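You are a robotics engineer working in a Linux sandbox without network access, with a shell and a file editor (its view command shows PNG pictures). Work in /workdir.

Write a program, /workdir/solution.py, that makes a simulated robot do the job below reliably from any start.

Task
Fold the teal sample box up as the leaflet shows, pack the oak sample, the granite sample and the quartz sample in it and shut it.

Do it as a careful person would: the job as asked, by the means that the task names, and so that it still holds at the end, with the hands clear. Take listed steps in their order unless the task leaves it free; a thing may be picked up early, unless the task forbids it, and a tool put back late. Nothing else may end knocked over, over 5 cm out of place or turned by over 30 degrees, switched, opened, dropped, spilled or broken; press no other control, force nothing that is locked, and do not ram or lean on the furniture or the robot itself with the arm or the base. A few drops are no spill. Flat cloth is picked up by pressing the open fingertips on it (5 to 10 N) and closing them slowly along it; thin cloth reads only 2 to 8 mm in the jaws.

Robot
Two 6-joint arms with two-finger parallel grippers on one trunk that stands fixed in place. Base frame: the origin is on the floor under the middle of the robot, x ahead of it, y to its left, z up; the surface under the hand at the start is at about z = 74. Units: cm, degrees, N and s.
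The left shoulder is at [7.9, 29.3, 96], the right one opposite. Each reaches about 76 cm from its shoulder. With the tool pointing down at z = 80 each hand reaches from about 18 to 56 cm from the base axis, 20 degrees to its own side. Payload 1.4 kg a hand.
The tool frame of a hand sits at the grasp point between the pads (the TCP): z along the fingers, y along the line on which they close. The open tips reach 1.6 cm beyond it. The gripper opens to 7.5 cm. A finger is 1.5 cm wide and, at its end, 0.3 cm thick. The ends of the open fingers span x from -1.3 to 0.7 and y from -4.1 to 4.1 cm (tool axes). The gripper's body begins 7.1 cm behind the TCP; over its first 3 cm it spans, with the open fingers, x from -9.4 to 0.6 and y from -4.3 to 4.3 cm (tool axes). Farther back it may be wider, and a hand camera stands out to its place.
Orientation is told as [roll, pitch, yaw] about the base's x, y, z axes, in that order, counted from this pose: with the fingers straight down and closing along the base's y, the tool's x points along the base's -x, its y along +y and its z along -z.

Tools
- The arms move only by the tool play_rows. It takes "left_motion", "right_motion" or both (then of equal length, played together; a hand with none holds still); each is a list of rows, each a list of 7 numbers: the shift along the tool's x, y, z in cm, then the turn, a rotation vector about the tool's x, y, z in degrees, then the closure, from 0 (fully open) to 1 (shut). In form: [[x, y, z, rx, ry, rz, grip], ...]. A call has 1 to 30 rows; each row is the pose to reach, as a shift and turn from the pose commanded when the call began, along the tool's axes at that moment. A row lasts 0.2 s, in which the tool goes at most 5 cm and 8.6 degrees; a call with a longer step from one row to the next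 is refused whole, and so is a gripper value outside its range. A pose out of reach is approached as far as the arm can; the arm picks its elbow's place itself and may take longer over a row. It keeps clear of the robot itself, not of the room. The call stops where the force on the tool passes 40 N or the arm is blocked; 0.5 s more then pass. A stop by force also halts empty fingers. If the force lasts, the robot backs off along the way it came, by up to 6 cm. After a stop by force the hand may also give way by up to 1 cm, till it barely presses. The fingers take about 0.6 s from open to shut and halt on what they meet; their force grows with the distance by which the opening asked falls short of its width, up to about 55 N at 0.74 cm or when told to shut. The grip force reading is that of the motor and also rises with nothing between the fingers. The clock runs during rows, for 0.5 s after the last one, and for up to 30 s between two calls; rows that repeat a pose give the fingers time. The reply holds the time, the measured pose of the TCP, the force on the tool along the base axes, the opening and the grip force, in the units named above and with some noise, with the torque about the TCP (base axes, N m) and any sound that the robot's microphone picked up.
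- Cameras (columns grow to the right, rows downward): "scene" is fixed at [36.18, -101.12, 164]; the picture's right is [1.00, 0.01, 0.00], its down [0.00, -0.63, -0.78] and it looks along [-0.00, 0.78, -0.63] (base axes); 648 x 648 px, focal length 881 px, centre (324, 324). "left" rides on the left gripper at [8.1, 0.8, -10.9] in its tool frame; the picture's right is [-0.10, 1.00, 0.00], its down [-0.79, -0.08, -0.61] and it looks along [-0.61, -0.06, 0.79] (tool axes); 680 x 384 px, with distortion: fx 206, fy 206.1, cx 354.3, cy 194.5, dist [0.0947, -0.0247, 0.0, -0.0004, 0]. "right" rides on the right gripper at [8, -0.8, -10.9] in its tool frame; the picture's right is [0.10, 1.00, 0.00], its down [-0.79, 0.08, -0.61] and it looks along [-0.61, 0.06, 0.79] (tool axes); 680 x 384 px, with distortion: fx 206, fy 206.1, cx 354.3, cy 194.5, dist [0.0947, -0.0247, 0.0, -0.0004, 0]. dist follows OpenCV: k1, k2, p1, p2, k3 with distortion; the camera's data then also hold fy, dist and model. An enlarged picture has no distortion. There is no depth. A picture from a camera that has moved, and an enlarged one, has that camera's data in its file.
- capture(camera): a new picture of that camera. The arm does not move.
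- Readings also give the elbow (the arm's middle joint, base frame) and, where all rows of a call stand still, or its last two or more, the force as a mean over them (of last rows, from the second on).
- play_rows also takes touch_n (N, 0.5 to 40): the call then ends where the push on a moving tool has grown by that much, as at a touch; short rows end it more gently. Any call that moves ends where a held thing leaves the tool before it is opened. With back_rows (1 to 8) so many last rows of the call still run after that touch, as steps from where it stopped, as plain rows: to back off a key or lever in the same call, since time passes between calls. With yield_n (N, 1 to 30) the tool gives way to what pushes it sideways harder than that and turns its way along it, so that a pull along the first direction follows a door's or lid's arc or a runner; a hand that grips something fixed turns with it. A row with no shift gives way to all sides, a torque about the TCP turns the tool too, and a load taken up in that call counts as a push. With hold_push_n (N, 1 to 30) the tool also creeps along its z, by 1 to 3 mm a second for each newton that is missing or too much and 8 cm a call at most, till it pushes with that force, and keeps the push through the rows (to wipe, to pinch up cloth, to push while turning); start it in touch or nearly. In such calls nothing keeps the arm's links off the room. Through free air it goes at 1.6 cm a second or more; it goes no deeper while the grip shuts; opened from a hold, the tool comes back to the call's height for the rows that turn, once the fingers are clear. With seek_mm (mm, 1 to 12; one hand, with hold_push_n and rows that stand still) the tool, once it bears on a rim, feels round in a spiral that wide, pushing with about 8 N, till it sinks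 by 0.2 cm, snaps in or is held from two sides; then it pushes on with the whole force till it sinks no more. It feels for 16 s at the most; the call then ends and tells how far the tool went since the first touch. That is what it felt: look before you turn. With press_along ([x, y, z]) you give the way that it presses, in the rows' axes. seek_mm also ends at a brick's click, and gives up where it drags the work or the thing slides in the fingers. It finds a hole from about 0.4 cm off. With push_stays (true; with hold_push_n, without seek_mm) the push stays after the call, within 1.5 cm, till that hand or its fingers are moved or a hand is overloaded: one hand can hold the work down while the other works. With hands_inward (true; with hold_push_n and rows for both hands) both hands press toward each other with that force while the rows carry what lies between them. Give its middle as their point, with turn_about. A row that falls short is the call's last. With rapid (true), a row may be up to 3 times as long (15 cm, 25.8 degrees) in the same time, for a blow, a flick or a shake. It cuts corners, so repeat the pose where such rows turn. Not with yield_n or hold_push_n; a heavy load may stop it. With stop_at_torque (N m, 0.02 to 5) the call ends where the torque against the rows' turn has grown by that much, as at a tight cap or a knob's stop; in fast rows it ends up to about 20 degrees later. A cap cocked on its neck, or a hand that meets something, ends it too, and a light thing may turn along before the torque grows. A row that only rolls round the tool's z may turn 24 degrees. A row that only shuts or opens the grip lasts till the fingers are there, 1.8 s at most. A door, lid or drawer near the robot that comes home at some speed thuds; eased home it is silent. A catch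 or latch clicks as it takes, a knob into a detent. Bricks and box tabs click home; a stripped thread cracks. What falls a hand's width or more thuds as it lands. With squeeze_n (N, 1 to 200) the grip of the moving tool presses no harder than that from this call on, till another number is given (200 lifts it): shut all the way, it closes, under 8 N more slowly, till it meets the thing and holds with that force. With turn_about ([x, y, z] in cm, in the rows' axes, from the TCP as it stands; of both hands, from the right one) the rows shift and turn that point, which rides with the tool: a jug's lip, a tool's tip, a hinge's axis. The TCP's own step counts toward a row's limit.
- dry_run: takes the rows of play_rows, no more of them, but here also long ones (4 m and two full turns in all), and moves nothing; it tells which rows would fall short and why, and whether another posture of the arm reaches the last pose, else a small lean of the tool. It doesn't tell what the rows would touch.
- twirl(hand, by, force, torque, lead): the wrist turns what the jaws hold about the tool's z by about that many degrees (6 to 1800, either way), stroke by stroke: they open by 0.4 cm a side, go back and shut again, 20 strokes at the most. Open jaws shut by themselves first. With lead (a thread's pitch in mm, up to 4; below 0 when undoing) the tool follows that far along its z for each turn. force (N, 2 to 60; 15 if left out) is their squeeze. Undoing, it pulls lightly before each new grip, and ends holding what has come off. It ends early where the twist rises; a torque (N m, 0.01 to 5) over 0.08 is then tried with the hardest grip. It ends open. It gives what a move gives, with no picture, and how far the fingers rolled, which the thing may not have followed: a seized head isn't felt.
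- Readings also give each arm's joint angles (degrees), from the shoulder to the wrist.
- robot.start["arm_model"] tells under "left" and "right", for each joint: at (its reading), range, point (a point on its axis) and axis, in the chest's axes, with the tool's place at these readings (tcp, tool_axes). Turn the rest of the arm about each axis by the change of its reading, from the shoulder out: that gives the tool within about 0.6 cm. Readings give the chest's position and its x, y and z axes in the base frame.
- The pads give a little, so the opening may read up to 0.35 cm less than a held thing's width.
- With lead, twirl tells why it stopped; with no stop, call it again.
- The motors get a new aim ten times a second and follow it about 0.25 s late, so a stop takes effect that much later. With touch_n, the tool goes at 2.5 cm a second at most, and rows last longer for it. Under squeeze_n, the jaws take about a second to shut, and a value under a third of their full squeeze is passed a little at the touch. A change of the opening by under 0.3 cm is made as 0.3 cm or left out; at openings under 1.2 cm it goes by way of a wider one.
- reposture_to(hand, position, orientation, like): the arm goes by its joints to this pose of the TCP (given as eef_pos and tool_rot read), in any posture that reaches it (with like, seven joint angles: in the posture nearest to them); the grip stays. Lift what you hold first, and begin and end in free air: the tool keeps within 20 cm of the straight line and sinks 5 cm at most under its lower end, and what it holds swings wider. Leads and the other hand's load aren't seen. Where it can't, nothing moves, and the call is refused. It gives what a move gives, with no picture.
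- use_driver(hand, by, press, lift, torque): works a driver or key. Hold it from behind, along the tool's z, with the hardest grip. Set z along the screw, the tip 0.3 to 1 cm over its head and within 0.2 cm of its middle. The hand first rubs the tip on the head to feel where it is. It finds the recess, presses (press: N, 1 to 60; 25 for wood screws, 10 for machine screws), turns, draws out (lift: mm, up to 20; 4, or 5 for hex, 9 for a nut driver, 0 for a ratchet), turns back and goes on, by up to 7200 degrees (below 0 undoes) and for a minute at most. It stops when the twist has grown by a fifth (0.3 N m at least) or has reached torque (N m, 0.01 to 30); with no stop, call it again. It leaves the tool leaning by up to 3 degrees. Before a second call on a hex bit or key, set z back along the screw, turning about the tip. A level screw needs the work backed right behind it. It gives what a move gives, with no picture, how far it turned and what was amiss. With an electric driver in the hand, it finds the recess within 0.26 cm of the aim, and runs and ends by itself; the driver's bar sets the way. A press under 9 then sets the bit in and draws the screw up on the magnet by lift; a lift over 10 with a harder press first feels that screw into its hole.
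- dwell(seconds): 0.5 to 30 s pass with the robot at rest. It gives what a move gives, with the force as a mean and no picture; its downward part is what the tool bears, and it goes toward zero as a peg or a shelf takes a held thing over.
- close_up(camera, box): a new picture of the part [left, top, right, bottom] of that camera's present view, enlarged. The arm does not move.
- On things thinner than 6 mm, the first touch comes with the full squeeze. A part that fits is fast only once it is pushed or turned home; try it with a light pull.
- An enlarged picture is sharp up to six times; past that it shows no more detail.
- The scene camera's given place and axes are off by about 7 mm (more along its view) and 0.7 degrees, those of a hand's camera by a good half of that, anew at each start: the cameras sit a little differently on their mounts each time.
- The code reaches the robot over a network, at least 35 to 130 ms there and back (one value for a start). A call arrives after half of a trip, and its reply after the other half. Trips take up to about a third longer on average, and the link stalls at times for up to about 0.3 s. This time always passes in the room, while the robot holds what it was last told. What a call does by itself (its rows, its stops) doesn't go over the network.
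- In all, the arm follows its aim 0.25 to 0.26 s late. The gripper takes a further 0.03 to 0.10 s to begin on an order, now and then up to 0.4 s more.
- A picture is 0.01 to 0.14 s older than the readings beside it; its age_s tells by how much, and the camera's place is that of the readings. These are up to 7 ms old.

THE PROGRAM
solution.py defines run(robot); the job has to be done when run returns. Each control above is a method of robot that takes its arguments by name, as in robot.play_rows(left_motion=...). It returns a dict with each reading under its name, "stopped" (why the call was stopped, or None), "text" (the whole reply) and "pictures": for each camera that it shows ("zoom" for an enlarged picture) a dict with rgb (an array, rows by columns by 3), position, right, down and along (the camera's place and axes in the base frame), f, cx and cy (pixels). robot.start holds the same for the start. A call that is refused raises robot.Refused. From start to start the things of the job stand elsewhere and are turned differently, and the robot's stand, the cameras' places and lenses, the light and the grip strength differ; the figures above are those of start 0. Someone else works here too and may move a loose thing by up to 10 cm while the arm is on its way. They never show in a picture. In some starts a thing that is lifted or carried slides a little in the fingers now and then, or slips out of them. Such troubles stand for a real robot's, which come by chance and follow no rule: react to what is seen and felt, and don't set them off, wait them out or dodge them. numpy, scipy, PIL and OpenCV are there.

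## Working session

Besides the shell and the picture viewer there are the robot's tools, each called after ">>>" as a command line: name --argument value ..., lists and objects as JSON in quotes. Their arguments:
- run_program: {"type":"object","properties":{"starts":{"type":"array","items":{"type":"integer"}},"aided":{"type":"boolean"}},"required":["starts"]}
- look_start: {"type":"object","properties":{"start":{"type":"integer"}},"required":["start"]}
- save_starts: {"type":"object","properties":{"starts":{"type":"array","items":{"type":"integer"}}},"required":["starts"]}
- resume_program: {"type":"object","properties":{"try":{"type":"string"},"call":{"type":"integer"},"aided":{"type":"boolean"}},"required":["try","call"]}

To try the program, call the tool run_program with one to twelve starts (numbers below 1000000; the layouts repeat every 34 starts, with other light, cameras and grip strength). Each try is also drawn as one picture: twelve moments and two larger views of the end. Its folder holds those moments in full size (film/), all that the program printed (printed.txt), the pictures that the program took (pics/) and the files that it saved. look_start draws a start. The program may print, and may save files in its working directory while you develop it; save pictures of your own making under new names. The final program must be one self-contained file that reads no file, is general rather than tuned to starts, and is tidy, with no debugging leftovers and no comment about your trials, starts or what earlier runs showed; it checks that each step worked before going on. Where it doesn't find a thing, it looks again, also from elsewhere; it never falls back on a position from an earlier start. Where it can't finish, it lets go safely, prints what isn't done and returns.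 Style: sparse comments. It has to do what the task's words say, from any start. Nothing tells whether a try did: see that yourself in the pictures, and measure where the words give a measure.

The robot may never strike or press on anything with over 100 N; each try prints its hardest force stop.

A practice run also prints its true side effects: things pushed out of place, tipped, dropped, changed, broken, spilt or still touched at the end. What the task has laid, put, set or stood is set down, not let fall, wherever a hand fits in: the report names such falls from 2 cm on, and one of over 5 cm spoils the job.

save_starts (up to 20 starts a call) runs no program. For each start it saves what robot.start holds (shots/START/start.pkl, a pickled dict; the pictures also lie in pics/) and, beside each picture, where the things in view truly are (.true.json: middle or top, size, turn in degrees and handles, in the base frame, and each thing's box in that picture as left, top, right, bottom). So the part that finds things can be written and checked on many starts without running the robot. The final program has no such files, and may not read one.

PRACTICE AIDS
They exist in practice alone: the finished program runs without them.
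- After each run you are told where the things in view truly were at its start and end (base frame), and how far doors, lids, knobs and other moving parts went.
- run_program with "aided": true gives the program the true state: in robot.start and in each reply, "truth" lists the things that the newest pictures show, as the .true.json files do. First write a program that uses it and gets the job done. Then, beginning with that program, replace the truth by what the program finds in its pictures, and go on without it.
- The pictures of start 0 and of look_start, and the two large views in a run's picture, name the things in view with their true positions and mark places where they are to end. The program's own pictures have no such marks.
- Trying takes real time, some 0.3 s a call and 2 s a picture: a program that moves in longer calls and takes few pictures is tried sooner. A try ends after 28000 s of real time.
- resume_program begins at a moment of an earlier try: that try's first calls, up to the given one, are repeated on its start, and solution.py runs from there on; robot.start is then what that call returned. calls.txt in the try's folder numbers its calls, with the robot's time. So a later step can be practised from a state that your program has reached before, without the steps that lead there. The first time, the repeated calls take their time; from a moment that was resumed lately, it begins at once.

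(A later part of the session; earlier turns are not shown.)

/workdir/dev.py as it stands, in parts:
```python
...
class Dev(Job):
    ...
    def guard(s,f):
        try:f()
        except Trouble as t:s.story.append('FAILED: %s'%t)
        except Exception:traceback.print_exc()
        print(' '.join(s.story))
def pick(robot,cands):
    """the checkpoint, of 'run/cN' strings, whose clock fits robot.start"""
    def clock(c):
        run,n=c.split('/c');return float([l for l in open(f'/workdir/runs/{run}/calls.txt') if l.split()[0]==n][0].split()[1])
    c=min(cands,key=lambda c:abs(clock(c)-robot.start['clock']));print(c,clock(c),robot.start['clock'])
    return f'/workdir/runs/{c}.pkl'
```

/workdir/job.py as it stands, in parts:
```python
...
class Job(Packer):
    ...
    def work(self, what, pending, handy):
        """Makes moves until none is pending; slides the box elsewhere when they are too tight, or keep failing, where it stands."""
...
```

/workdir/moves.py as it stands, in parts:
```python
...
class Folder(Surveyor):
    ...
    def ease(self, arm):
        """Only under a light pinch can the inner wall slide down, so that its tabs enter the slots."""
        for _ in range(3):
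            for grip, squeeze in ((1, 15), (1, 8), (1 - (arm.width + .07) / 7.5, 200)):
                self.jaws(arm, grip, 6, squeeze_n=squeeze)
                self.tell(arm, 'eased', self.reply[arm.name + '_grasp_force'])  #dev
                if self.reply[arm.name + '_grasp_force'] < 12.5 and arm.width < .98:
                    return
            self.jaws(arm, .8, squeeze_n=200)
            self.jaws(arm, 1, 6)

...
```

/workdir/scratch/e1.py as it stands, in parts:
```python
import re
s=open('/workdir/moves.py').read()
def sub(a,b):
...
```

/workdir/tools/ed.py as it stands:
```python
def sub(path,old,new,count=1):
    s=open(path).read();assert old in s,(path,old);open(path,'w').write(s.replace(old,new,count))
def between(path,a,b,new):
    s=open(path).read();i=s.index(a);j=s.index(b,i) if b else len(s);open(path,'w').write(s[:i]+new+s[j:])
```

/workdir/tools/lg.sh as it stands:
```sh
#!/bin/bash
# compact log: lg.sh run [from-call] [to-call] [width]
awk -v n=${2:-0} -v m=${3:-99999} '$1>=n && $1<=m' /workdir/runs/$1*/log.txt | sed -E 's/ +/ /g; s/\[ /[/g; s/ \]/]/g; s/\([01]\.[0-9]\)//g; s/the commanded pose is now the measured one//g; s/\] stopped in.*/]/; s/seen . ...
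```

```bash
cd /workdir; python - <<'E'
import sys;sys.path.insert(0,'tools')
from ed import *
sub('moves.py','''        for _ in range(3):
            for grip, squeeze in ((1, 15), (1, 8), (1 - (arm.width + .07) / 7.5, 200)):''','''        pinched = arm.width
        for _ in range(3):
            for grip, squeeze in ((1, 15), (1, 8), (1 - (pinched + .07) / 7.5, 200)):''')
sub('moves.py',"< 12.5 and arm.width < .98:","< 12.5 and arm.width < pinched + .135:")
E
cat > solution.py <<'E'
import sys;sys.path.insert(0,'/workdir')
from dev import *
def run(robot):
    j=Dev(robot,pick(robot,['094_start132/c402']))
    j.guard(lambda:j.work('rolling the front wall', j.front_wall, (39, 2, 10)))
E
cat survey.py packing.py
```

```text
from arms import *

# ---- Knowing where things are

COARSE, FINE = (4, 4, 3, 2, 1.2, .7, .4, .3, .3), (1.5, 1, .6, .4, .3, .3)
ANYWHERE = grid(np.arange(17, 79, 2), np.arange(-66, 63, 2), np.arange(0, 180, 30))


def sample_gap(pose, points):
    """Least distance over the table from a sample to the points."""
    d = np.abs((points * [1, 1, 0] - pose * [1, 1, 0]) @ turn(Z, pose[2]))[..., :2] - SAMPLE[:2]
    return norm(np.maximum(d, 0)).min(-1)


class Surveyor(Body):
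    def __init__(self, robot):
        super().__init__(robot)
        self.box, self.loose, self.packed = Box([40, 0, 0]), {}, {}
        self.stirred, self.likely, self.lost, self.squared, self.laid, self.lever = [], [], [], set(), set(), {}
        self.doubted = self.pressed = False
        self.holder = None

    def slabs(self, box=None, touched=(), spared=()):
        """What the arms must keep off; for a box in another place, samples in its way count as gone."""
        box = box or self.box
        leaning = turn(Z, self.leaflet[2]) @ turn(Y, LEAFLET_LEAN)
        found = [(np.r_[self.leaflet[:2], TABLE] + leaning[:, 2] * LEAFLET[2], leaning, LEAFLET + [1.4, 1.4, 0], ALL)]
        for name, pose in self.loose.items():
            if name not in spared and (np.array_equal(box.pose, self.box.pose) or sample_gap(pose, placed(self.outline, box.pose)) > 3):
                found.append((np.r_[pose[:2], TABLE + 1], turn(Z, pose[2]), SAMPLE + [1, 1, 1], ALL))
        return found + box.slabs(touched, spared)

    def leaflet_gap(self, points):
        depth, across, up = np.moveaxis((points - np.r_[self.leaflet[:2], TABLE]) @ turn(Z, self.leaflet[2]), -1, 0)
        return np.maximum(up * np.tan(np.radians(LEAFLET_LEAN)) - depth, np.abs(across) - LEAFLET[1]).min(-1)

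    def way(self, arm, q):
        return route(arm, arm.q, q, self.slabs(), arm.closure, arm.other.occupied, 14)

    def go(self, arm, q, grip=None, **options):
        other = arm.other
        if other.at(other.parked) and other.crowded(np.array([arm.q, q])):
            self.play({other: [other.aside]}, rest=0)
        if grip not in (None, arm.grip):
            self.jaws(arm, grip, **options)
        gap, way = self.way(arm, q)
        arm.tried.append(q)
        if gap < .5: self.log('route gap %.1f' % gap)  #dev
        if not self.play({arm: way}, **options):
            raise Trouble('the way was blocked')

    def park(self):
        failures = dict.fromkeys(self.arms, 0)
        while sum(failures.values()) < 7:
            goals = {arm: arm.aside if arm.crowded(arm.other.q) else arm.parked for arm in self.arms}
            away = [arm for arm in self.arms if not arm.at(goals[arm])]
            if not away:
                self.play({arm: [arm.q] for arm in self.arms}, 0, rest=1)
                for arm in self.arms:
                    self.anchor(arm)
                return
            arm = max(away, key=lambda arm: min(self.way(arm, goals[arm])[0], 1) - 3 * failures[arm])
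            try:
                self.go(arm, goals[arm], rest=0)
            except Trouble:
                failures[arm] += 1
                self.release(arm, 2)
        raise Trouble('the arms cannot be drawn back')

    def overview(self, aside=0):
        """Steep pictures of the whole table."""
        views = []
        for x, z, pitch in ((29, 96.5, 5), (43, 101, -12), (51, 104, -27)):
            self.play({arm: [arm.reach(np.array([x, (32 + aside) * arm.side, z]), turn(Y, pitch) @ DOWN)] for arm in self.arms}, 0, rest=3)
            views += [self.picture(arm, (left, 0, left + 320, 181)) for arm in self.arms for left in (40, 350)]
        self.play({arm: [arm.parked] for arm in self.arms})
        return views

    def tour(self, arm, count):
        """Pictures of the flat blank from postures as unlike as can be."""
        middle = self.box.point('floor', 0, 6)
        R = leaning([15, 32], 30)[:, None]
        tips = grid((28, 35, 42), middle[1] + np.arange(-12, 13, 8), (TABLE + 7, TABLE + 14))
        lens = tips + apply(R, arm.mount[0] - TIP)
        ray = apply(R, [-.35, 0, 1])
        aimed = (norm(lens + ray * ((TABLE - lens[..., 2]) / ray[..., 2])[..., None] - middle) < 13) & (ray[..., 2] < -.6)
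        q = arm.reach(tips, R + 0 * lens[..., None])[aimed]
        q = q[arm.slack(q) > 10]
        B = arm.shell(q, 0)
        free = (trunk_gap(B) > 3) & (arm_gap(B, arm.other.shell(arm.other.q, 0)) > 4) & (room_gap(arm.balls(q, 0), self.slabs()) > 3)
        q, chosen, views = q[free], [arm.parked], []
        for _ in range(count):
            chosen.append(q[np.argmax(norm((q[:, None] - chosen) / [40, 40, 40, 30, 25, 90]).min(1))])
        for pose in sorted(chosen[1:], key=lambda pose: pose[5]):
            self.go(arm, pose, 0, rest=3)
            views.append(self.picture(arm, (140, 10, 570, 253)))
        self.park()
        return views

    def study(self):
        """Finds the blank and, from pictures of it, how the arms truly stand; then all the rest."""
        for aside, count in ((0, 7), (8, 9), (-8, 11)):
            chart = self.overview(aside)
            for arm in self.arms:
                arm.table_colour = table_colour([view for view in chart if view.arm is arm])
            self.leaflet = find_leaflet(chart)[1]
            views = chart + [self.picture(None, (0, 0, *self.scene.rgb.shape[1::-1]))]
            spots = grid(np.arange(22, 62, 3), np.arange(-36, 37, 3), np.arange(-90, 90, 12))
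            guesses = [find_box(chart, self.box, spots + [0, 0, yaw]) for yaw in (0, 180)]
            if self.calibrate(views, max(guesses, key=lambda guess: self.calibrate(views, guess))) < .4:
                continue
            tours = {arm: self.tour(arm, count) for arm in self.arms}
            fingertips = {arm: find_fingertips(tours[arm]) for arm in self.arms}
            self.box, shares = fit(self.box, sum(tours.values(), views), COARSE, {}, 2, fingertips)
            self.log('study %.2f' % shares['all'], self.box.pose, *[arm.errors for arm in self.arms])  #dev
            if shares['all'] > .5 and all(np.abs(arm.errors / ARM_SPREAD).max() < 5 for arm in self.arms):
                self.scene.slip, self.scene.spread = views[-1].slip, np.repeat([.2, .1], 3)
                self.scene.place()
                self.leaflet, self.edge, self.places = find_leaflet(chart)[1], find_table_edge(chart), find_places(chart)
                return self.find_samples(SAMPLES, chart)
        raise Trouble('the flat box was not found')

    def calibrate(self, views, guess):
        for arm in self.arms:
            arm.errors = np.zeros(15)
        for view in views:
            view.slip = np.zeros(6)
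        self.box, shares = fit(guess, views, COARSE, {}, 4, dict.fromkeys(self.arms, ()))
        return shares['all']

    def find_samples(self, names, views=None):
        poses = ANYWHERE[(self.leaflet_gap(placed(rectangle(5, 2.3, 1), ANYWHERE)) > -1) & (ANYWHERE[:, 0] > self.edge + 2)]
        for aside in (0, 8, -8, 16):
            views = views or self.overview(aside)
            found = {name: find_sample(views, name, poses) for name in names}
            self.log('samples', found, 'leaflet', self.leaflet, 'edge', self.edge)  #dev
            self.loose.update({name: pose for name, (score, pose) in found.items() if score > .9})
            names, views = [name for name in names if found[name][0] <= .9], None
            if not names:
                return
        raise Trouble(f'the {names[0]} sample was not found')

    @property
    def outline(self):
        """Points all over the box, were it at the origin."""
        return spread_over(self.box.moved([0, 0, 0]))

    def survey(self):
        """Measures the box anew, the folds just worked on over their whole range."""
        self.park()
        views, box = [], self.box
        for aside in (None, 0, 8):
            if aside is not None:
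                views = self.overview(aside)
                box = find_box(views, box, self.box.pose + grid(np.arange(-18, 19, 3), np.arange(-18, 19, 3), np.arange(-60, 61, 10)))
            around = np.r_[box.corners(), box.corners() * [1, 1, 0] + (TABLE + 5) * Z]
            views += [view for arm in self.arms for view in self.look(arm, around, 2)] + self.look(None, around)
            box = scanned = fit(box, views, COARSE, {}, 3)[0]
            for states in self.stirred:
                scanned = scan(scanned, views, states, 2 if len(states[0]) > 1 else .7)
            guesses = {box, scanned, *map(scanned.folded, self.likely)}
            fits = [fit(guess, views, FINE, {name: 6 for name in HINGES if abs(guess.angle[name]) > .5}) for guess in guesses]
            box, shares = max(fits, key=lambda f: f[1]['score'])
            self.seen(box, shares)  #dev
            if shares['all'] > .4:
                self.box, self.stirred, self.likely = box, [], []
                return
        raise Trouble('the box was lost from view')

    def confirm(self, arm):
        """A last look before touching the box, in case it was moved."""
        around = self.box.corners()
        seen, shares = fit(self.box, self.look(arm, around) + self.look(None, around), FINE, {})
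        self.log('confirm %.2f' % shares['all'], seen.pose - self.box.pose)  #dev
        self.doubted = not self.doubted and (shares['all'] < .3 or norm((seen.pose - self.box.pose) / [1, 1, 4]) > .7)
        if self.doubted:
            raise Trouble('the box is not where it was')
from moves import *

# ---- Packing and shutting

SLOTS = np.array([[0, .3, 90], [-5.5, .3, 90], [5.5, .3, 90]])
LID = [{'back wall': wall, 'lid': lid} for wall, lid in [*grid(range(0, 91, 15), range(0, 91, 15)), (7, 0), (88, 80), (88, 86), (88, 95)]]


def in_room(box, poses):
    return np.c_[box.point('floor', *poses[:, :2].T)[:, :2], poses[:, 2] + box.pose[2]]


def apart(a, b):
    """From one pose of a sample to another: along it, across it, and the turn."""
    return np.abs(np.r_[((b - a) @ turn(Z, a[2]))[:2], wrap(2 * (b - a)[2]) / 2])


class Packer(Folder):
    def glance(self, arm, name, guess):
        """Where a hand that hovers over a sample sees it."""
        views = self.look(arm, placed(rectangle(9, 7, 1), guess))
        score, pose = find_sample(views, name, guess + grid(np.arange(-4, 5, 2), np.arange(-4, 5, 2), (-30, 0, 30)))
        self.log('glance %.2f' % score, name, pose, apart(guess, pose), self.robot.truth.get(name + ' sample', {}).get('centre'))  #dev
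        return pose if score > .7 else None

    def check_place(self, arm, name):
        """A last look before touching a sample; from then on it has to be found again."""
        start, seen = self.loose[name], self.glance(arm, name, self.loose[name])
        if seen is not None and (apart(start, seen) < [1.2, .7, 9]).all():
            self.lost = [name]
            return self.laid.discard(name)
        self.loose[name], self.lost = (start, [name]) if seen is None else (seen, [])
        raise Trouble(f'the {name} sample is not where it was')

    def carry(self, box, name, goals, costs=0):
        """Takes a sample by its width and sets it down in the best of the given poses."""
        start = self.loose[name]
        goal, here, there, pitch = grid(range(len(goals)), (0, 180), (0, 180), np.arange(-40, 41, 10)).T
        goals, costs = goals[goal.astype(int)], (costs + np.zeros(len(goals)))[goal.astype(int)]
        ends = np.stack([start + np.outer(here, Z), goals + np.outer(there, Z)], 1)[:, [0, 0, 1, 1]]
        R = turn(Z, ends[..., 2]) @ DOWN @ turn(Y, pitch[:, None])
        points = ends * [1, 1, 0] + np.outer(TABLE + np.array([4.5, .7, 8, .9]), Z)
        slabs = self.slabs(box, spared=[name])
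        stroke = best(Stroke(arm, R, points, grip=.27, cost=np.abs(pitch) / 20 + costs, slabs=slabs) for arm in self.arms)
        yield stroke.margin
        arm, (above, pick, over, put), goal = stroke.arm, stroke.q, goals[stroke.choice]
        wide = room_gap(arm.balls(pick, 0), slabs) > 0
        self.go(arm, above, 0 if wide else .17, squeeze_n=30)
        self.settle(arm, above)
        self.check_place(arm, name)
        self.must({arm: [arm.q + pick - above]}, speed=1.5)
        self.settle(arm, pick, .35)
        self.jaws(arm, 1, 6)
        self.tell(arm, 'grip', stroke.points[1])  #dev
        try:
            self.check_grip(arm)
            self.must({arm: [arm.raised(pick, 8)]}, speed=2, carrying=True)
            self.set_down(arm, over, put, True)
        except Trouble:
            self.jaws(arm, 1, 6)
            if arm.width > 1 and arm.tip()[2] > TABLE + 2:
                self.set_down(arm, arm.raised(pick, 8), pick)
            raise
        self.laid.add(name)
        self.jaws(arm, 0)
        seen = self.glance(arm, name, goal)
        if seen is not None:
            self.loose[name], self.lost = seen, []

    def check_grip(self, arm):
        if not 4.1 < arm.width < 4.9:
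            raise Trouble('the sample is not held')

    def set_down(self, arm, over, put, check=False):
        low = arm.raised(put, 2.4)
        self.go(arm, over, speed=3, carrying=True)
        self.settle(arm, over, carrying=True)
        if check:
            self.check_grip(arm)
            self.confirm(arm)
        self.must({arm: [arm.q + low - over]}, speed=1.5, carrying=True)
        self.settle(arm, low, carrying=True)
        self.must({arm: [arm.q + arm.raised(put, -1.3) - low]}, speed=1, carrying=True)
        self.tell(arm, 'put', arm.tip(q=put))  #dev
        if check and arm.tip()[2] > arm.tip(q=put)[2] + 1.5:
            raise Trouble('the sample does not go down')
        self.play({arm: [arm.q + arm.raised(put, -.3) - arm.raised(put, -1.3)]}, rest=0)
        self.jaws(arm, .28)
        self.must({arm: [arm.raised(put, 2), over]}, speed=2, rest=0)

    def others(self, name):
        """Points on the outlines of the other loose samples."""
        return [placed(rectangle(5, 2.3, 0), at) for other, at in self.loose.items() if other != name]

    def drag(self, box, name):
        """Draws a sample toward the middle of an arm's reach, with a fingertip on its top."""
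        start, taken = self.loose[name], np.concatenate([spread_over(box)] + self.others(name))
        R, strokes, slabs = leaning([0, 20, 35, 50], 30), [], self.slabs(box, spared=[name])
        for aside in (0, -30, 30, -60, 60):
            way = heading(bearing([38, 36 * np.sign(start[1]), 0] - start) + aside)
            path = start + np.outer([0, 4, 8, 12], way)
            if path[-1, 0] > self.edge + 6 and min(sample_gap(pose, taken) for pose in path[1:]) > 1:
                strokes += [Stroke(arm, R, path * [1, 1, 0] + (TABLE + 2) * Z - .8 * way, np.outer([0, 4, 4, 4], way) - 8 * Z,
                                   cost=(tilt_of(R) / 40) ** 2 + abs(aside) / 60, slabs=slabs) for arm in self.arms]
        yield best(strokes).margin if strokes else -1
        stroke = best(strokes)
        arm = stroke.arm
        self.go(arm, arm.raised(stroke.q[0], 2), 1)
        self.check_place(arm, name)
        self.loose[name] = np.r_[stroke.points[-1, :2], start[2]]  #dev
        self.land(arm, stroke.q[0], near=.3)
        self.tell(arm, 'landed', stroke.points[0])  #dev
        self.must({arm: stroke.command[:1]}, speed=1)
        self.tell(arm, 'pressing', stroke.points[0])  #dev
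        if arm.tip()[2] < TABLE + 1:
            raise Trouble(f'the finger slid off the {name} sample')
        self.must({arm: stroke.command[1:]}, speed=1)
        self.tell(arm, 'dragged', stroke.points[-1])  #dev
        self.release(arm)

    def fetch(self, box, name, goals, costs=0):
        if next(self.carry(box, name, self.loose[name][None])) > .3:
            return self.carry(box, name, goals, costs)
        return self.drag(box, name)

    def lift_lid(self, box, top=60):
        """Lifts the lid by a wing, so that it stays far enough off the table for a finger to get under."""
        axis = box.crease('back wall')[1]
        angle = np.r_[0, np.linspace(0, top, 5), top / 2, top / 2]
        swung = box.folded({'back wall': .7 * angle, 'lid': .3 * angle})
        leans = np.tile(np.arange(-30, 11, 10.), 2)
        R = turn(axis, leans[:, None] + angle) @ (turn(Z, box.pose[2] + np.repeat([90, 270], 5)) @ DOWN)[:, None]
        slabs = self.slabs(swung, ['lid'], WINGS)
        stroke = best(Stroke(arm, R, swung.point('lid', u, 23.5, np.array([5.3, *[1.6] * 6, 6])), grip=.55, cost=np.abs(leans + 20) / 30, slabs=slabs)
                      for arm in self.arms for u in (-9.2, 9.2))
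        yield stroke.margin
        self.stirred = [LID, any_angle('left wing', 60), any_angle('right wing', 60)]
        arm, q = stroke.arm, stroke.q
        self.take_hold(arm, *q[:2], .55, 15)
        self.must({arm: q[2:6]}, speed=2, spin=5, rest=5)
        self.must({arm: q[6:7]}, speed=2, spin=5)
        self.jaws(arm, .55)
        self.must({arm: q[7:]}, speed=2, rest=0)

    def shut(self, box):
        """One hand swings the lid over and down. The other first keeps the box from sliding, then tucks the flap in behind the front wall."""
        _, axis, out, up = box.crease('back wall')
        wall = np.maximum([0, 0, 30, 50, 70, 85, 90, 90, 90, 90, 90, 90], min(box.angle['back wall'], 90))
        lid = np.maximum([0, 0, 16, 26, 30, 32, 42, 55, 65, 75, 82, 92], min(box.angle['lid'], 55))
        swung, slope = box.folded({'back wall': wall, 'lid': lid}), wall + lid
        tips = np.where((slope < 60)[:, None], swung.point('lid', 0, 28.35) - 2 * Z - .3 * out,
                        swung.point('lid', 0, np.interp(slope, [60, 130], [26, 22]), -.5))
        tips[0] += 2 * out
        tips[:, 2] = np.maximum(tips[:, 2], TABLE + .6)
        forces = -arc(out, up, slope)[1] * np.r_[0, 0, np.interp(slope[2:], [0, 60, 155, 165, 172, 182], [0, 1.5, 2.5, 4, 6, 14])][:, None]
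        R = turn(axis, -np.interp(slope, [0, 90], [30, 20])) @ leaning([0, 15])[:, None]
        cost, slabs = 2 * np.maximum(R[:, 0, :, 0] @ out, 0) + tilt_of(R[:, -1]) / 30, self.slabs(swung, ['lid', 'flap'])
        swings = [Stroke(arm, R, tips + axis * s, forces, cost=cost + abs(s) / 10, slabs=slabs) for arm in self.arms for s in (-4, 0, 4)]

        flap = min(box.angle['flap'], 100)
        tucked = box.folded({'back wall': 90, 'lid': np.array([65, 65, 65, 75, 79, 79]), 'flap': np.array([flap, flap, 112, 108, 104, 104])})
        tips = tucked.point('flap', 0, 28.35 + np.array([2.4, 2.4, 2.4, 2.2, 1.8, 1.8]), -.5) + np.outer([-2.5, 0, 0, 0, 0, -3], out)
        tips = np.r_[box.point('floor', 0, [-11.5, -8.9, -8.9], [1, .8, -.15]), tips]
        forces = np.r_[np.outer([0, 0, -7], Z), np.outer([0, 0, 3, 3, 3, 0], out)]
        tips[-1] += Z
        R = turn(axis, 30) @ leaning([0, 15])
        R = R[R[:, :, 0] @ out > -.3]
        cost = bulge(R, out, 3) + tilt_of(R) / 30
        slabs = self.slabs(tucked.folded({'lid': 75, 'flap': 108}), hanging_on('front wall') + ['lid', 'flap'])
        pairs = [(swing, Stroke(swing.arm.other, R, tips + axis * s, forces, cost=cost + abs(s) / 10, slabs=slabs,
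                                avoid=[balls[8:-1] for balls in swing.swept])) for swing in swings if swing.margin > -.5 for s in (-4, 0, 4)]
        if not pairs:
            yield -1
        swing, tuck = max(pairs, key=lambda pair: pair[0].score + pair[1].score)
        yield min(swing.margin, tuck.margin)
        self.stirred, self.likely = [LID, any_angle('flap', 0)], LID[-3:]
        arm, helper = swing.arm, tuck.arm
        self.go(helper, tuck.q[0], 1, squeeze_n=200)
        self.settle(helper, tuck.q[0])
        self.confirm(helper)
        self.must({helper: tuck.command[1:3]}, speed=1)
        self.go(arm, swing.q[0], 1, squeeze_n=200)
        self.settle(arm, swing.q[0], .4)
        self.must({arm: swing.command[1:9]}, speed=2)
        self.tell(arm, 'swung', swing.points[8]); self.peek()  #dev
        self.box = box.folded({'back wall': 90, 'lid': 60})
        self.must({helper: tuck.q[[1, 0, 3]]}, speed=2)
        self.settle(helper, tuck.q[3])
        self.must({helper: tuck.command[4:6]}, speed=1)
        self.tell(helper, 'tuck', tuck.points[5]); self.peek()  #dev
        for i in (0, 1):
            self.must({arm: [swing.command[9 + i]], helper: [tuck.command[6 + i]]}, speed=.6)
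            self.tell(arm, 'lower', swing.points[9 + i]); self.tell(helper, 'tuck', tuck.points[6 + i]); self.peek()  #dev
        self.must({helper: [tuck.q[-1]]}, speed=1.5, rest=0)
        self.go(helper, helper.parked)
        self.must({arm: swing.command[-1:]}, speed=1)
        self.take(self.robot.dwell(seconds=12))
        self.tell(arm, 'pressed', swing.points[-1]); self.peek()  #dev
        self.release(arm, 6)
```

>>> resume_program --try "094_start132" --call 402 --aided true

```text
start 132: the program ran to its end; ended at 725 s after 70 calls; force stops 0; side effects: none; picture: runs/099_start132/film.png
truly, at the start (base frame, cm): teal sample box middle [50.4, 7.5, 74.1], turned 14.0 degrees; oak sample middle [38.5, 47.4, 75.0], turned -53.0 degrees; teal sample box inside top [50.4, 7.7, 74.3], turned 14.0 degrees; granite sample middle [36.9, -26.4, 75.0], turned -96.0 degrees; quartz sample middle [66.6, -29.9, 75.0], turned -113.0 degrees; teal sample box left back ear middle [36.1, 14.8, 74.1], turned to 0.0 degrees (shut 90.0, open 0.0); teal sample box left lid wing middle [34.6, 25.3, 74.1], turned to 0.0 degrees (shut 90.0, open 0.0); teal sample box left side middle [38.7, 4.6, 74.1], turned to 0.0 degrees (shut 90.0, open 0.0); teal sample box back wall middle [47.8, 17.8, 74.1], turned to -0.0 degrees (shut 90.0, open 0.0); teal sample box lid middle [45.4, 27.6, 74.1], turned to 0.0 degrees (shut 90.0, open 0.0); teal sample box left front ear middle [41.3, -5.8, 74.1], turned to -0.0 degrees (shut 90.0, open 0.0); teal sample box lid flap middle [43.0, 37.0, 74.1], turned to 0.0 degrees (shut 90.0, open 0.0); teal sample box right lid wing middle [56.1, 30.6, 74.1], turned to 0.0 degrees (shut 90.0, open 0.0); teal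 sample box right back ear middle [59.6, 20.7, 74.1], turned to 0.0 degrees (shut 90.0, open 0.0); teal sample box front wall middle [53.0, -2.8, 74.1], turned to -0.0 degrees (shut 90.0, open 0.0); teal sample box wall top middle [53.7, -5.5, 74.1], turned to -0.0 degrees (shut 90.0, open 0.0)
truly, at the end (base frame, cm): teal sample box middle [40.7, 2.2, 74.2], turned -9.0 degrees; oak sample middle [38.5, 47.4, 75.0], turned -53.0 degrees; teal sample box inside top [40.7, 2.4, 74.3], turned -9.0 degrees; granite sample middle [36.5, -47.9, 75.0], turned 91.0 degrees; quartz sample middle [66.6, -29.9, 75.0], turned -113.0 degrees; teal sample box left lid wing middle [33.1, 24.8, 74.2], turned to 0.0 degrees (shut 90.0, open 0.0); teal sample box left back ear middle [31.8, 14.1, 76.6], turned to -23.2 degrees (shut 90.0, open 0.0); teal sample box lid flap middle [45.5, 32.2, 74.2], turned to 0.0 degrees (shut 90.0, open 0.0); teal sample box lid middle [44.0, 22.7, 74.1], turned to 0.0 degrees (shut 90.0, open 0.0); teal sample box back wall middle [42.4, 12.7, 74.2], turned to -0.0 degrees (shut 90.0, open 0.0); teal sample box wall top middle [39.5, -5.5, 79.0], turned to 90.9 degrees (shut 90.0, open 0.0); teal sample box front wall middle [39.4, -5.9, 76.6], turned to 89.4 degrees (shut 90.0, open 0.0); teal sample box left front ear middle [32.9, -4.5, 76.5], turned to 89.6 degrees (shut 90.0, open 0.0); teal sample box inner wall middle [39.5, -5.1, 76.6], turned to 88.3 degrees (shut 90.0, open 0.0); teal sample box left side middle [31.2, 3.8, 76.6], turned to 91.5 degrees (shut 90.0, open 0.0); teal sample box right lid wing middle [55.0, 21.2, 74.2], turned to 0.1 degrees (shut 90.0, open 0.0)
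truly, parts that move: teal sample box left back ear turns from 90 (shut) to 0 (open) degrees: 0 at the start, -23.2 to 0 on the way, -23.2 at the end; teal sample box left lid wing turns from 90 (shut) to 0 (open) degrees: 0 at the start, 0 to 0 on the way, 0 at the end; teal sample box left side turns from 90 (shut) to 0 (open) degrees: 0 at the start, 0 to 91.9 on the way, 91.5 at the end; teal sample box back wall turns from 90 (shut) to 0 (open) degrees: -0 at the start, -0.2 to 0.3 on the way, -0 at the end; teal sample box lid turns from 90 (shut) to 0 (open) degrees: 0 at the start, 0 to 0.1 on the way, 0 at the end; teal sample box left front ear turns from 90 (shut) to 0 (open) degrees: -0 at the start, -0 to 90.4 on the way, 89.6 at the end; teal sample box lid flap turns from 90 (shut) to 0 (open) degrees: 0 at the start, 0 to 0 on the way, 0 at the end; teal sample box right lid wing turns from 90 (shut) to 0 (open) degrees: 0 at the start, 0 to 0.1 on the way, 0.1 at the end
094_start132/c402 624.6 624.6
ro- la-
```

```bash
cd /workdir; bash tools/lg.sh 099 0 9999 200
```

```text
402 rolling the front wall [('roll', None)] [0.9]
410 hold l tip [41.2 6.6 74.] rpy [-7. 12. 29.] F [-1.4 -0.4 13.5] w 0.00 [41.2 6.4 74.3]
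416 raised r tip [38.8 -11.7 78.1] rpy [36. -13. -18.] F [0.2 -0.2 0.3] w 0.00 [0.1 0.4 -0.4]
417 TRUE [40.8 2.4 -9.] ls 92 rs 92 lfe 90 rfe 93 lbe -23 rbe -41 fw 40 iw 23
419 !! ['stopped in row 29 (right hand): the held thing left the tool; ']
420 rolled r tip [39.3 -4.5 75.6] rpy [1. -15. -9.] F [-1.1 -1.3 4.1] w 2.69 [-0.2 0.3 0.2]
421 TRUE [40.8 2.4 -9.] ls 92 rs 92 lfe 90 rfe 90 lbe -23 rbe -41 fw 88 wt 92 iw 62
422 low r tip [39.3 -4.5 75.6] rpy [1. -15. -9.] F [-1.1 -0.5 4.] w 2.69 [-0.2 0.3 0.2]
423 TRUE [40.8 2.4 -9.] ls 92 rs 92 lfe 90 rfe 90 lbe -23 rbe -41 fw 88 wt 92 iw 62
424 pinch r tip [39.2 -5.1 75.7] rpy [1. -14. -9.] F [-0.1 -1. 1.] w 0.92
425 TRUE [40.8 2.4 -9.] ls 92 rs 92 lfe 90 rfe 90 lbe -23 rbe -41 fw 90 wt 70 iw 110
426 eased r tip [39.1 -5.2 75.6] rpy [1. -14. -9.] F [0.8 0.1 0.1] w 0.90 18.2
427 eased r tip [39.1 -5.2 75.6] rpy [1. -14. -9.] F [1.1 0.4 0.] w 0.92 6.7
428 !! ['heard: click, click'] None [-0.5, 0.2, 0.5] [1.5, 0.3, 17.3]
428 seated r tip [38.7 -5.7 74.2] rpy [-0. -14. -8.] F [0.8 0.4 17.2] w 0.93 click, click
429 TRUE [40.7 2.2 -9.] ls 92 rs 92 lfe 90 rfe 90 lbe -23 rbe -41 fw 90 wt 81 iw 99
445 seen TRUE [40.7 2.2 -9.] ls 92 rs 92 lfe 90 rfe 90 lbe -23 rbe -41 fw 90 wt 81 iw 98
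445 rolling the front wall [('latch', None)] [2.3]
457 landed r tip [39.2 -5.3 79.6] rpy [-0. -0. -74.] F [-0.3 -0.2 0.4] w 0.00 [39.3 -5.3 79.5]
458 latch r tip [39. -5.7 79.] rpy [-1. -1. -74.] F [0.4 -0.2 11.5] w 0.00 [39.3 -5.3 79.5] None
459 TRUE [40.7 2.2 -9.] ls 92 rs 92 lfe 90 rfe 90 lbe -23 rbe -41 fw 90 wt 81 iw 98
460 latch r tip [39. -5.8 78.9] rpy [-1. -1. -74.] F [-0. 0.6 19.7] w 0.00 [39.3 -5.3 79.5] None
461 TRUE [40.7 2.2 -9.] ls 92 rs 92 lfe 90 rfe 90 lbe -23 rbe -41 fw 90 wt 90 iw 89
462 latch r tip [38.7 -6. 78.6] rpy [-1. -1. -74.] F [-0.6 0.6 25.9] w 0.00 [39.3 -5.3 79.5] None
463 TRUE [40.7 2.2 -9.] ls 92 rs 92 lfe 90 rfe 90 lbe -23 rbe -41 fw 90 wt 91 iw 88
472 seen TRUE [40.7 2.2 -9.] ls 92 rs 92 lfe 90 rfe 90 lbe -23 rbe -41 fw 89 wt 91 iw 88
```

```bash
cd /workdir; cp tools/devsol.py solution.py; cat solution.py; cat rig.py | head -70; timeout 200 python mock.py 24 | tail -3 | cut -c1-600
```

```text
import sys;sys.path.insert(0,'/workdir')
from dev import *
def run(robot):
    j=Dev(robot);j.guard(lambda:(j.study(),j.mark('study'),j.finish()))
"""dev harness: counts calls, keeps truth, checkpoints"""
import pickle,json,time,numpy as np
from arms import *
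from kin import to_rpy
np.set_printoptions(precision=1,suppress=True,linewidth=220)
LONG={'left wing':'left lid wing','right wing':'right lid wing','flap':'lid flap'}
class Tap:
    out=print
    def __init__(s,robot,start=None):
        s.mock=type(robot).__name__=='Mock';s.r=robot;s.start=dict(robot.start);s.n=0;s.shots=[];s.truth={};s.Refused=getattr(robot,'Refused',Exception);s.upd(robot.start)
        if start is not None:s.resumed=robot.start;s.start=pickle.load(open(f'/workdir/shots/{start}/start.pkl','rb'))
    def upd(s,r):
        for t in r.get('truth',[]) or []: s.truth[t['name'].replace('teal sample box ','')]=t
    def __getattr__(s,f):
        def call(**kw):
            s.n+=1;r=getattr(s.r,f)(**kw);s.upd(r)
            if f not in('close_up','capture'):
                x=[l[:170] for l in r['text'].split('\n') if l.strip() and not l.startswith(('clock','left_','right_','chest','left joints','right joints','truth','stops so','hardest press'))]
                if x: s.out('  !!',x,r['stopped'],r['left_wrist_force'],r['right_wrist_force'])
            return r
        return call
    def true_box(s):
        t=s.truth['teal sample box'];return Box([*t['centre'][:2],t['yaw']],{k:s.truth.get(LONG.get(k,k),{}).get('now',0) for k in HINGES})
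def overlay(box,v):
    im=v.rgb.copy();im[v.hidden>0]=im[v.hidden>0]//2+np.uint8([60,0,60]);P,N,g,o,w,due=edges(box,v,.3)
    for p,ok,d in zip(v.pixels(P)[0],w*(abs(o)<.15),due):
        if d>.05:cv2.circle(im,(int(round(p[0]*4)),int(round(p[1]*4))),4,(255,255,0) if ok>.3*d else (255,0,0),-1,cv2.LINE_AA,2)
    return im
def sheet(ims,path,cols=3,w=540):
    ims=[cv2.resize(i,None,fx=min(w/i.shape[1],w*.57/i.shape[0]),fy=min(w/i.shape[1],w*.57/i.shape[0]),interpolation=cv2.INTER_AREA) for i in ims];h=int(w*.57)+1
    S=np.zeros((h*-(-len(ims)//cols),w*cols,3),np.uint8)
    for k,i in enumerate(ims):S[k//cols*h:,k%cols*w:][:i.shape[0],:i.shape[1]]=i
    cv2.imwrite(path,S[...,::-1])
def load_views(run,arms,who=None):
    """{call: View} of a run folder"""
    import glob
    files=sorted(glob.glob(f'{run}/pics/*_zoom.json'),key=lambda f:int(f.split('/')[-1].split('_')[0]));A={a.name:a for a in arms}
    shots=who or pickle.load(open(f'{run}/shots.pkl','rb'))
    class L(dict):
        def __missing__(s,n):
            i=[x[0] for x in shots].index(n);j=json.load(open(files[i-len(shots)]));j['rgb']=cv2.imread(files[i-len(shots)][:-4]+'png')[...,::-1].copy()
            v=s[n]=View(j,A.get(shots[i][1]));v.width=shots[i][2];return v
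    V=L();V.shots=shots;return V
24 ok 48s cr-rs sw-rs cr-ls sw-ls tu-rfe carry-granite (38,-3,-172) tu-lfe cr-iw ro- tu-rbe (38,0,-182) tu-lbe cr-rw sw-rw cr-lw sw-lw cr-f sw-f carry-oak carry-granite carry-quartz li- sh-
```

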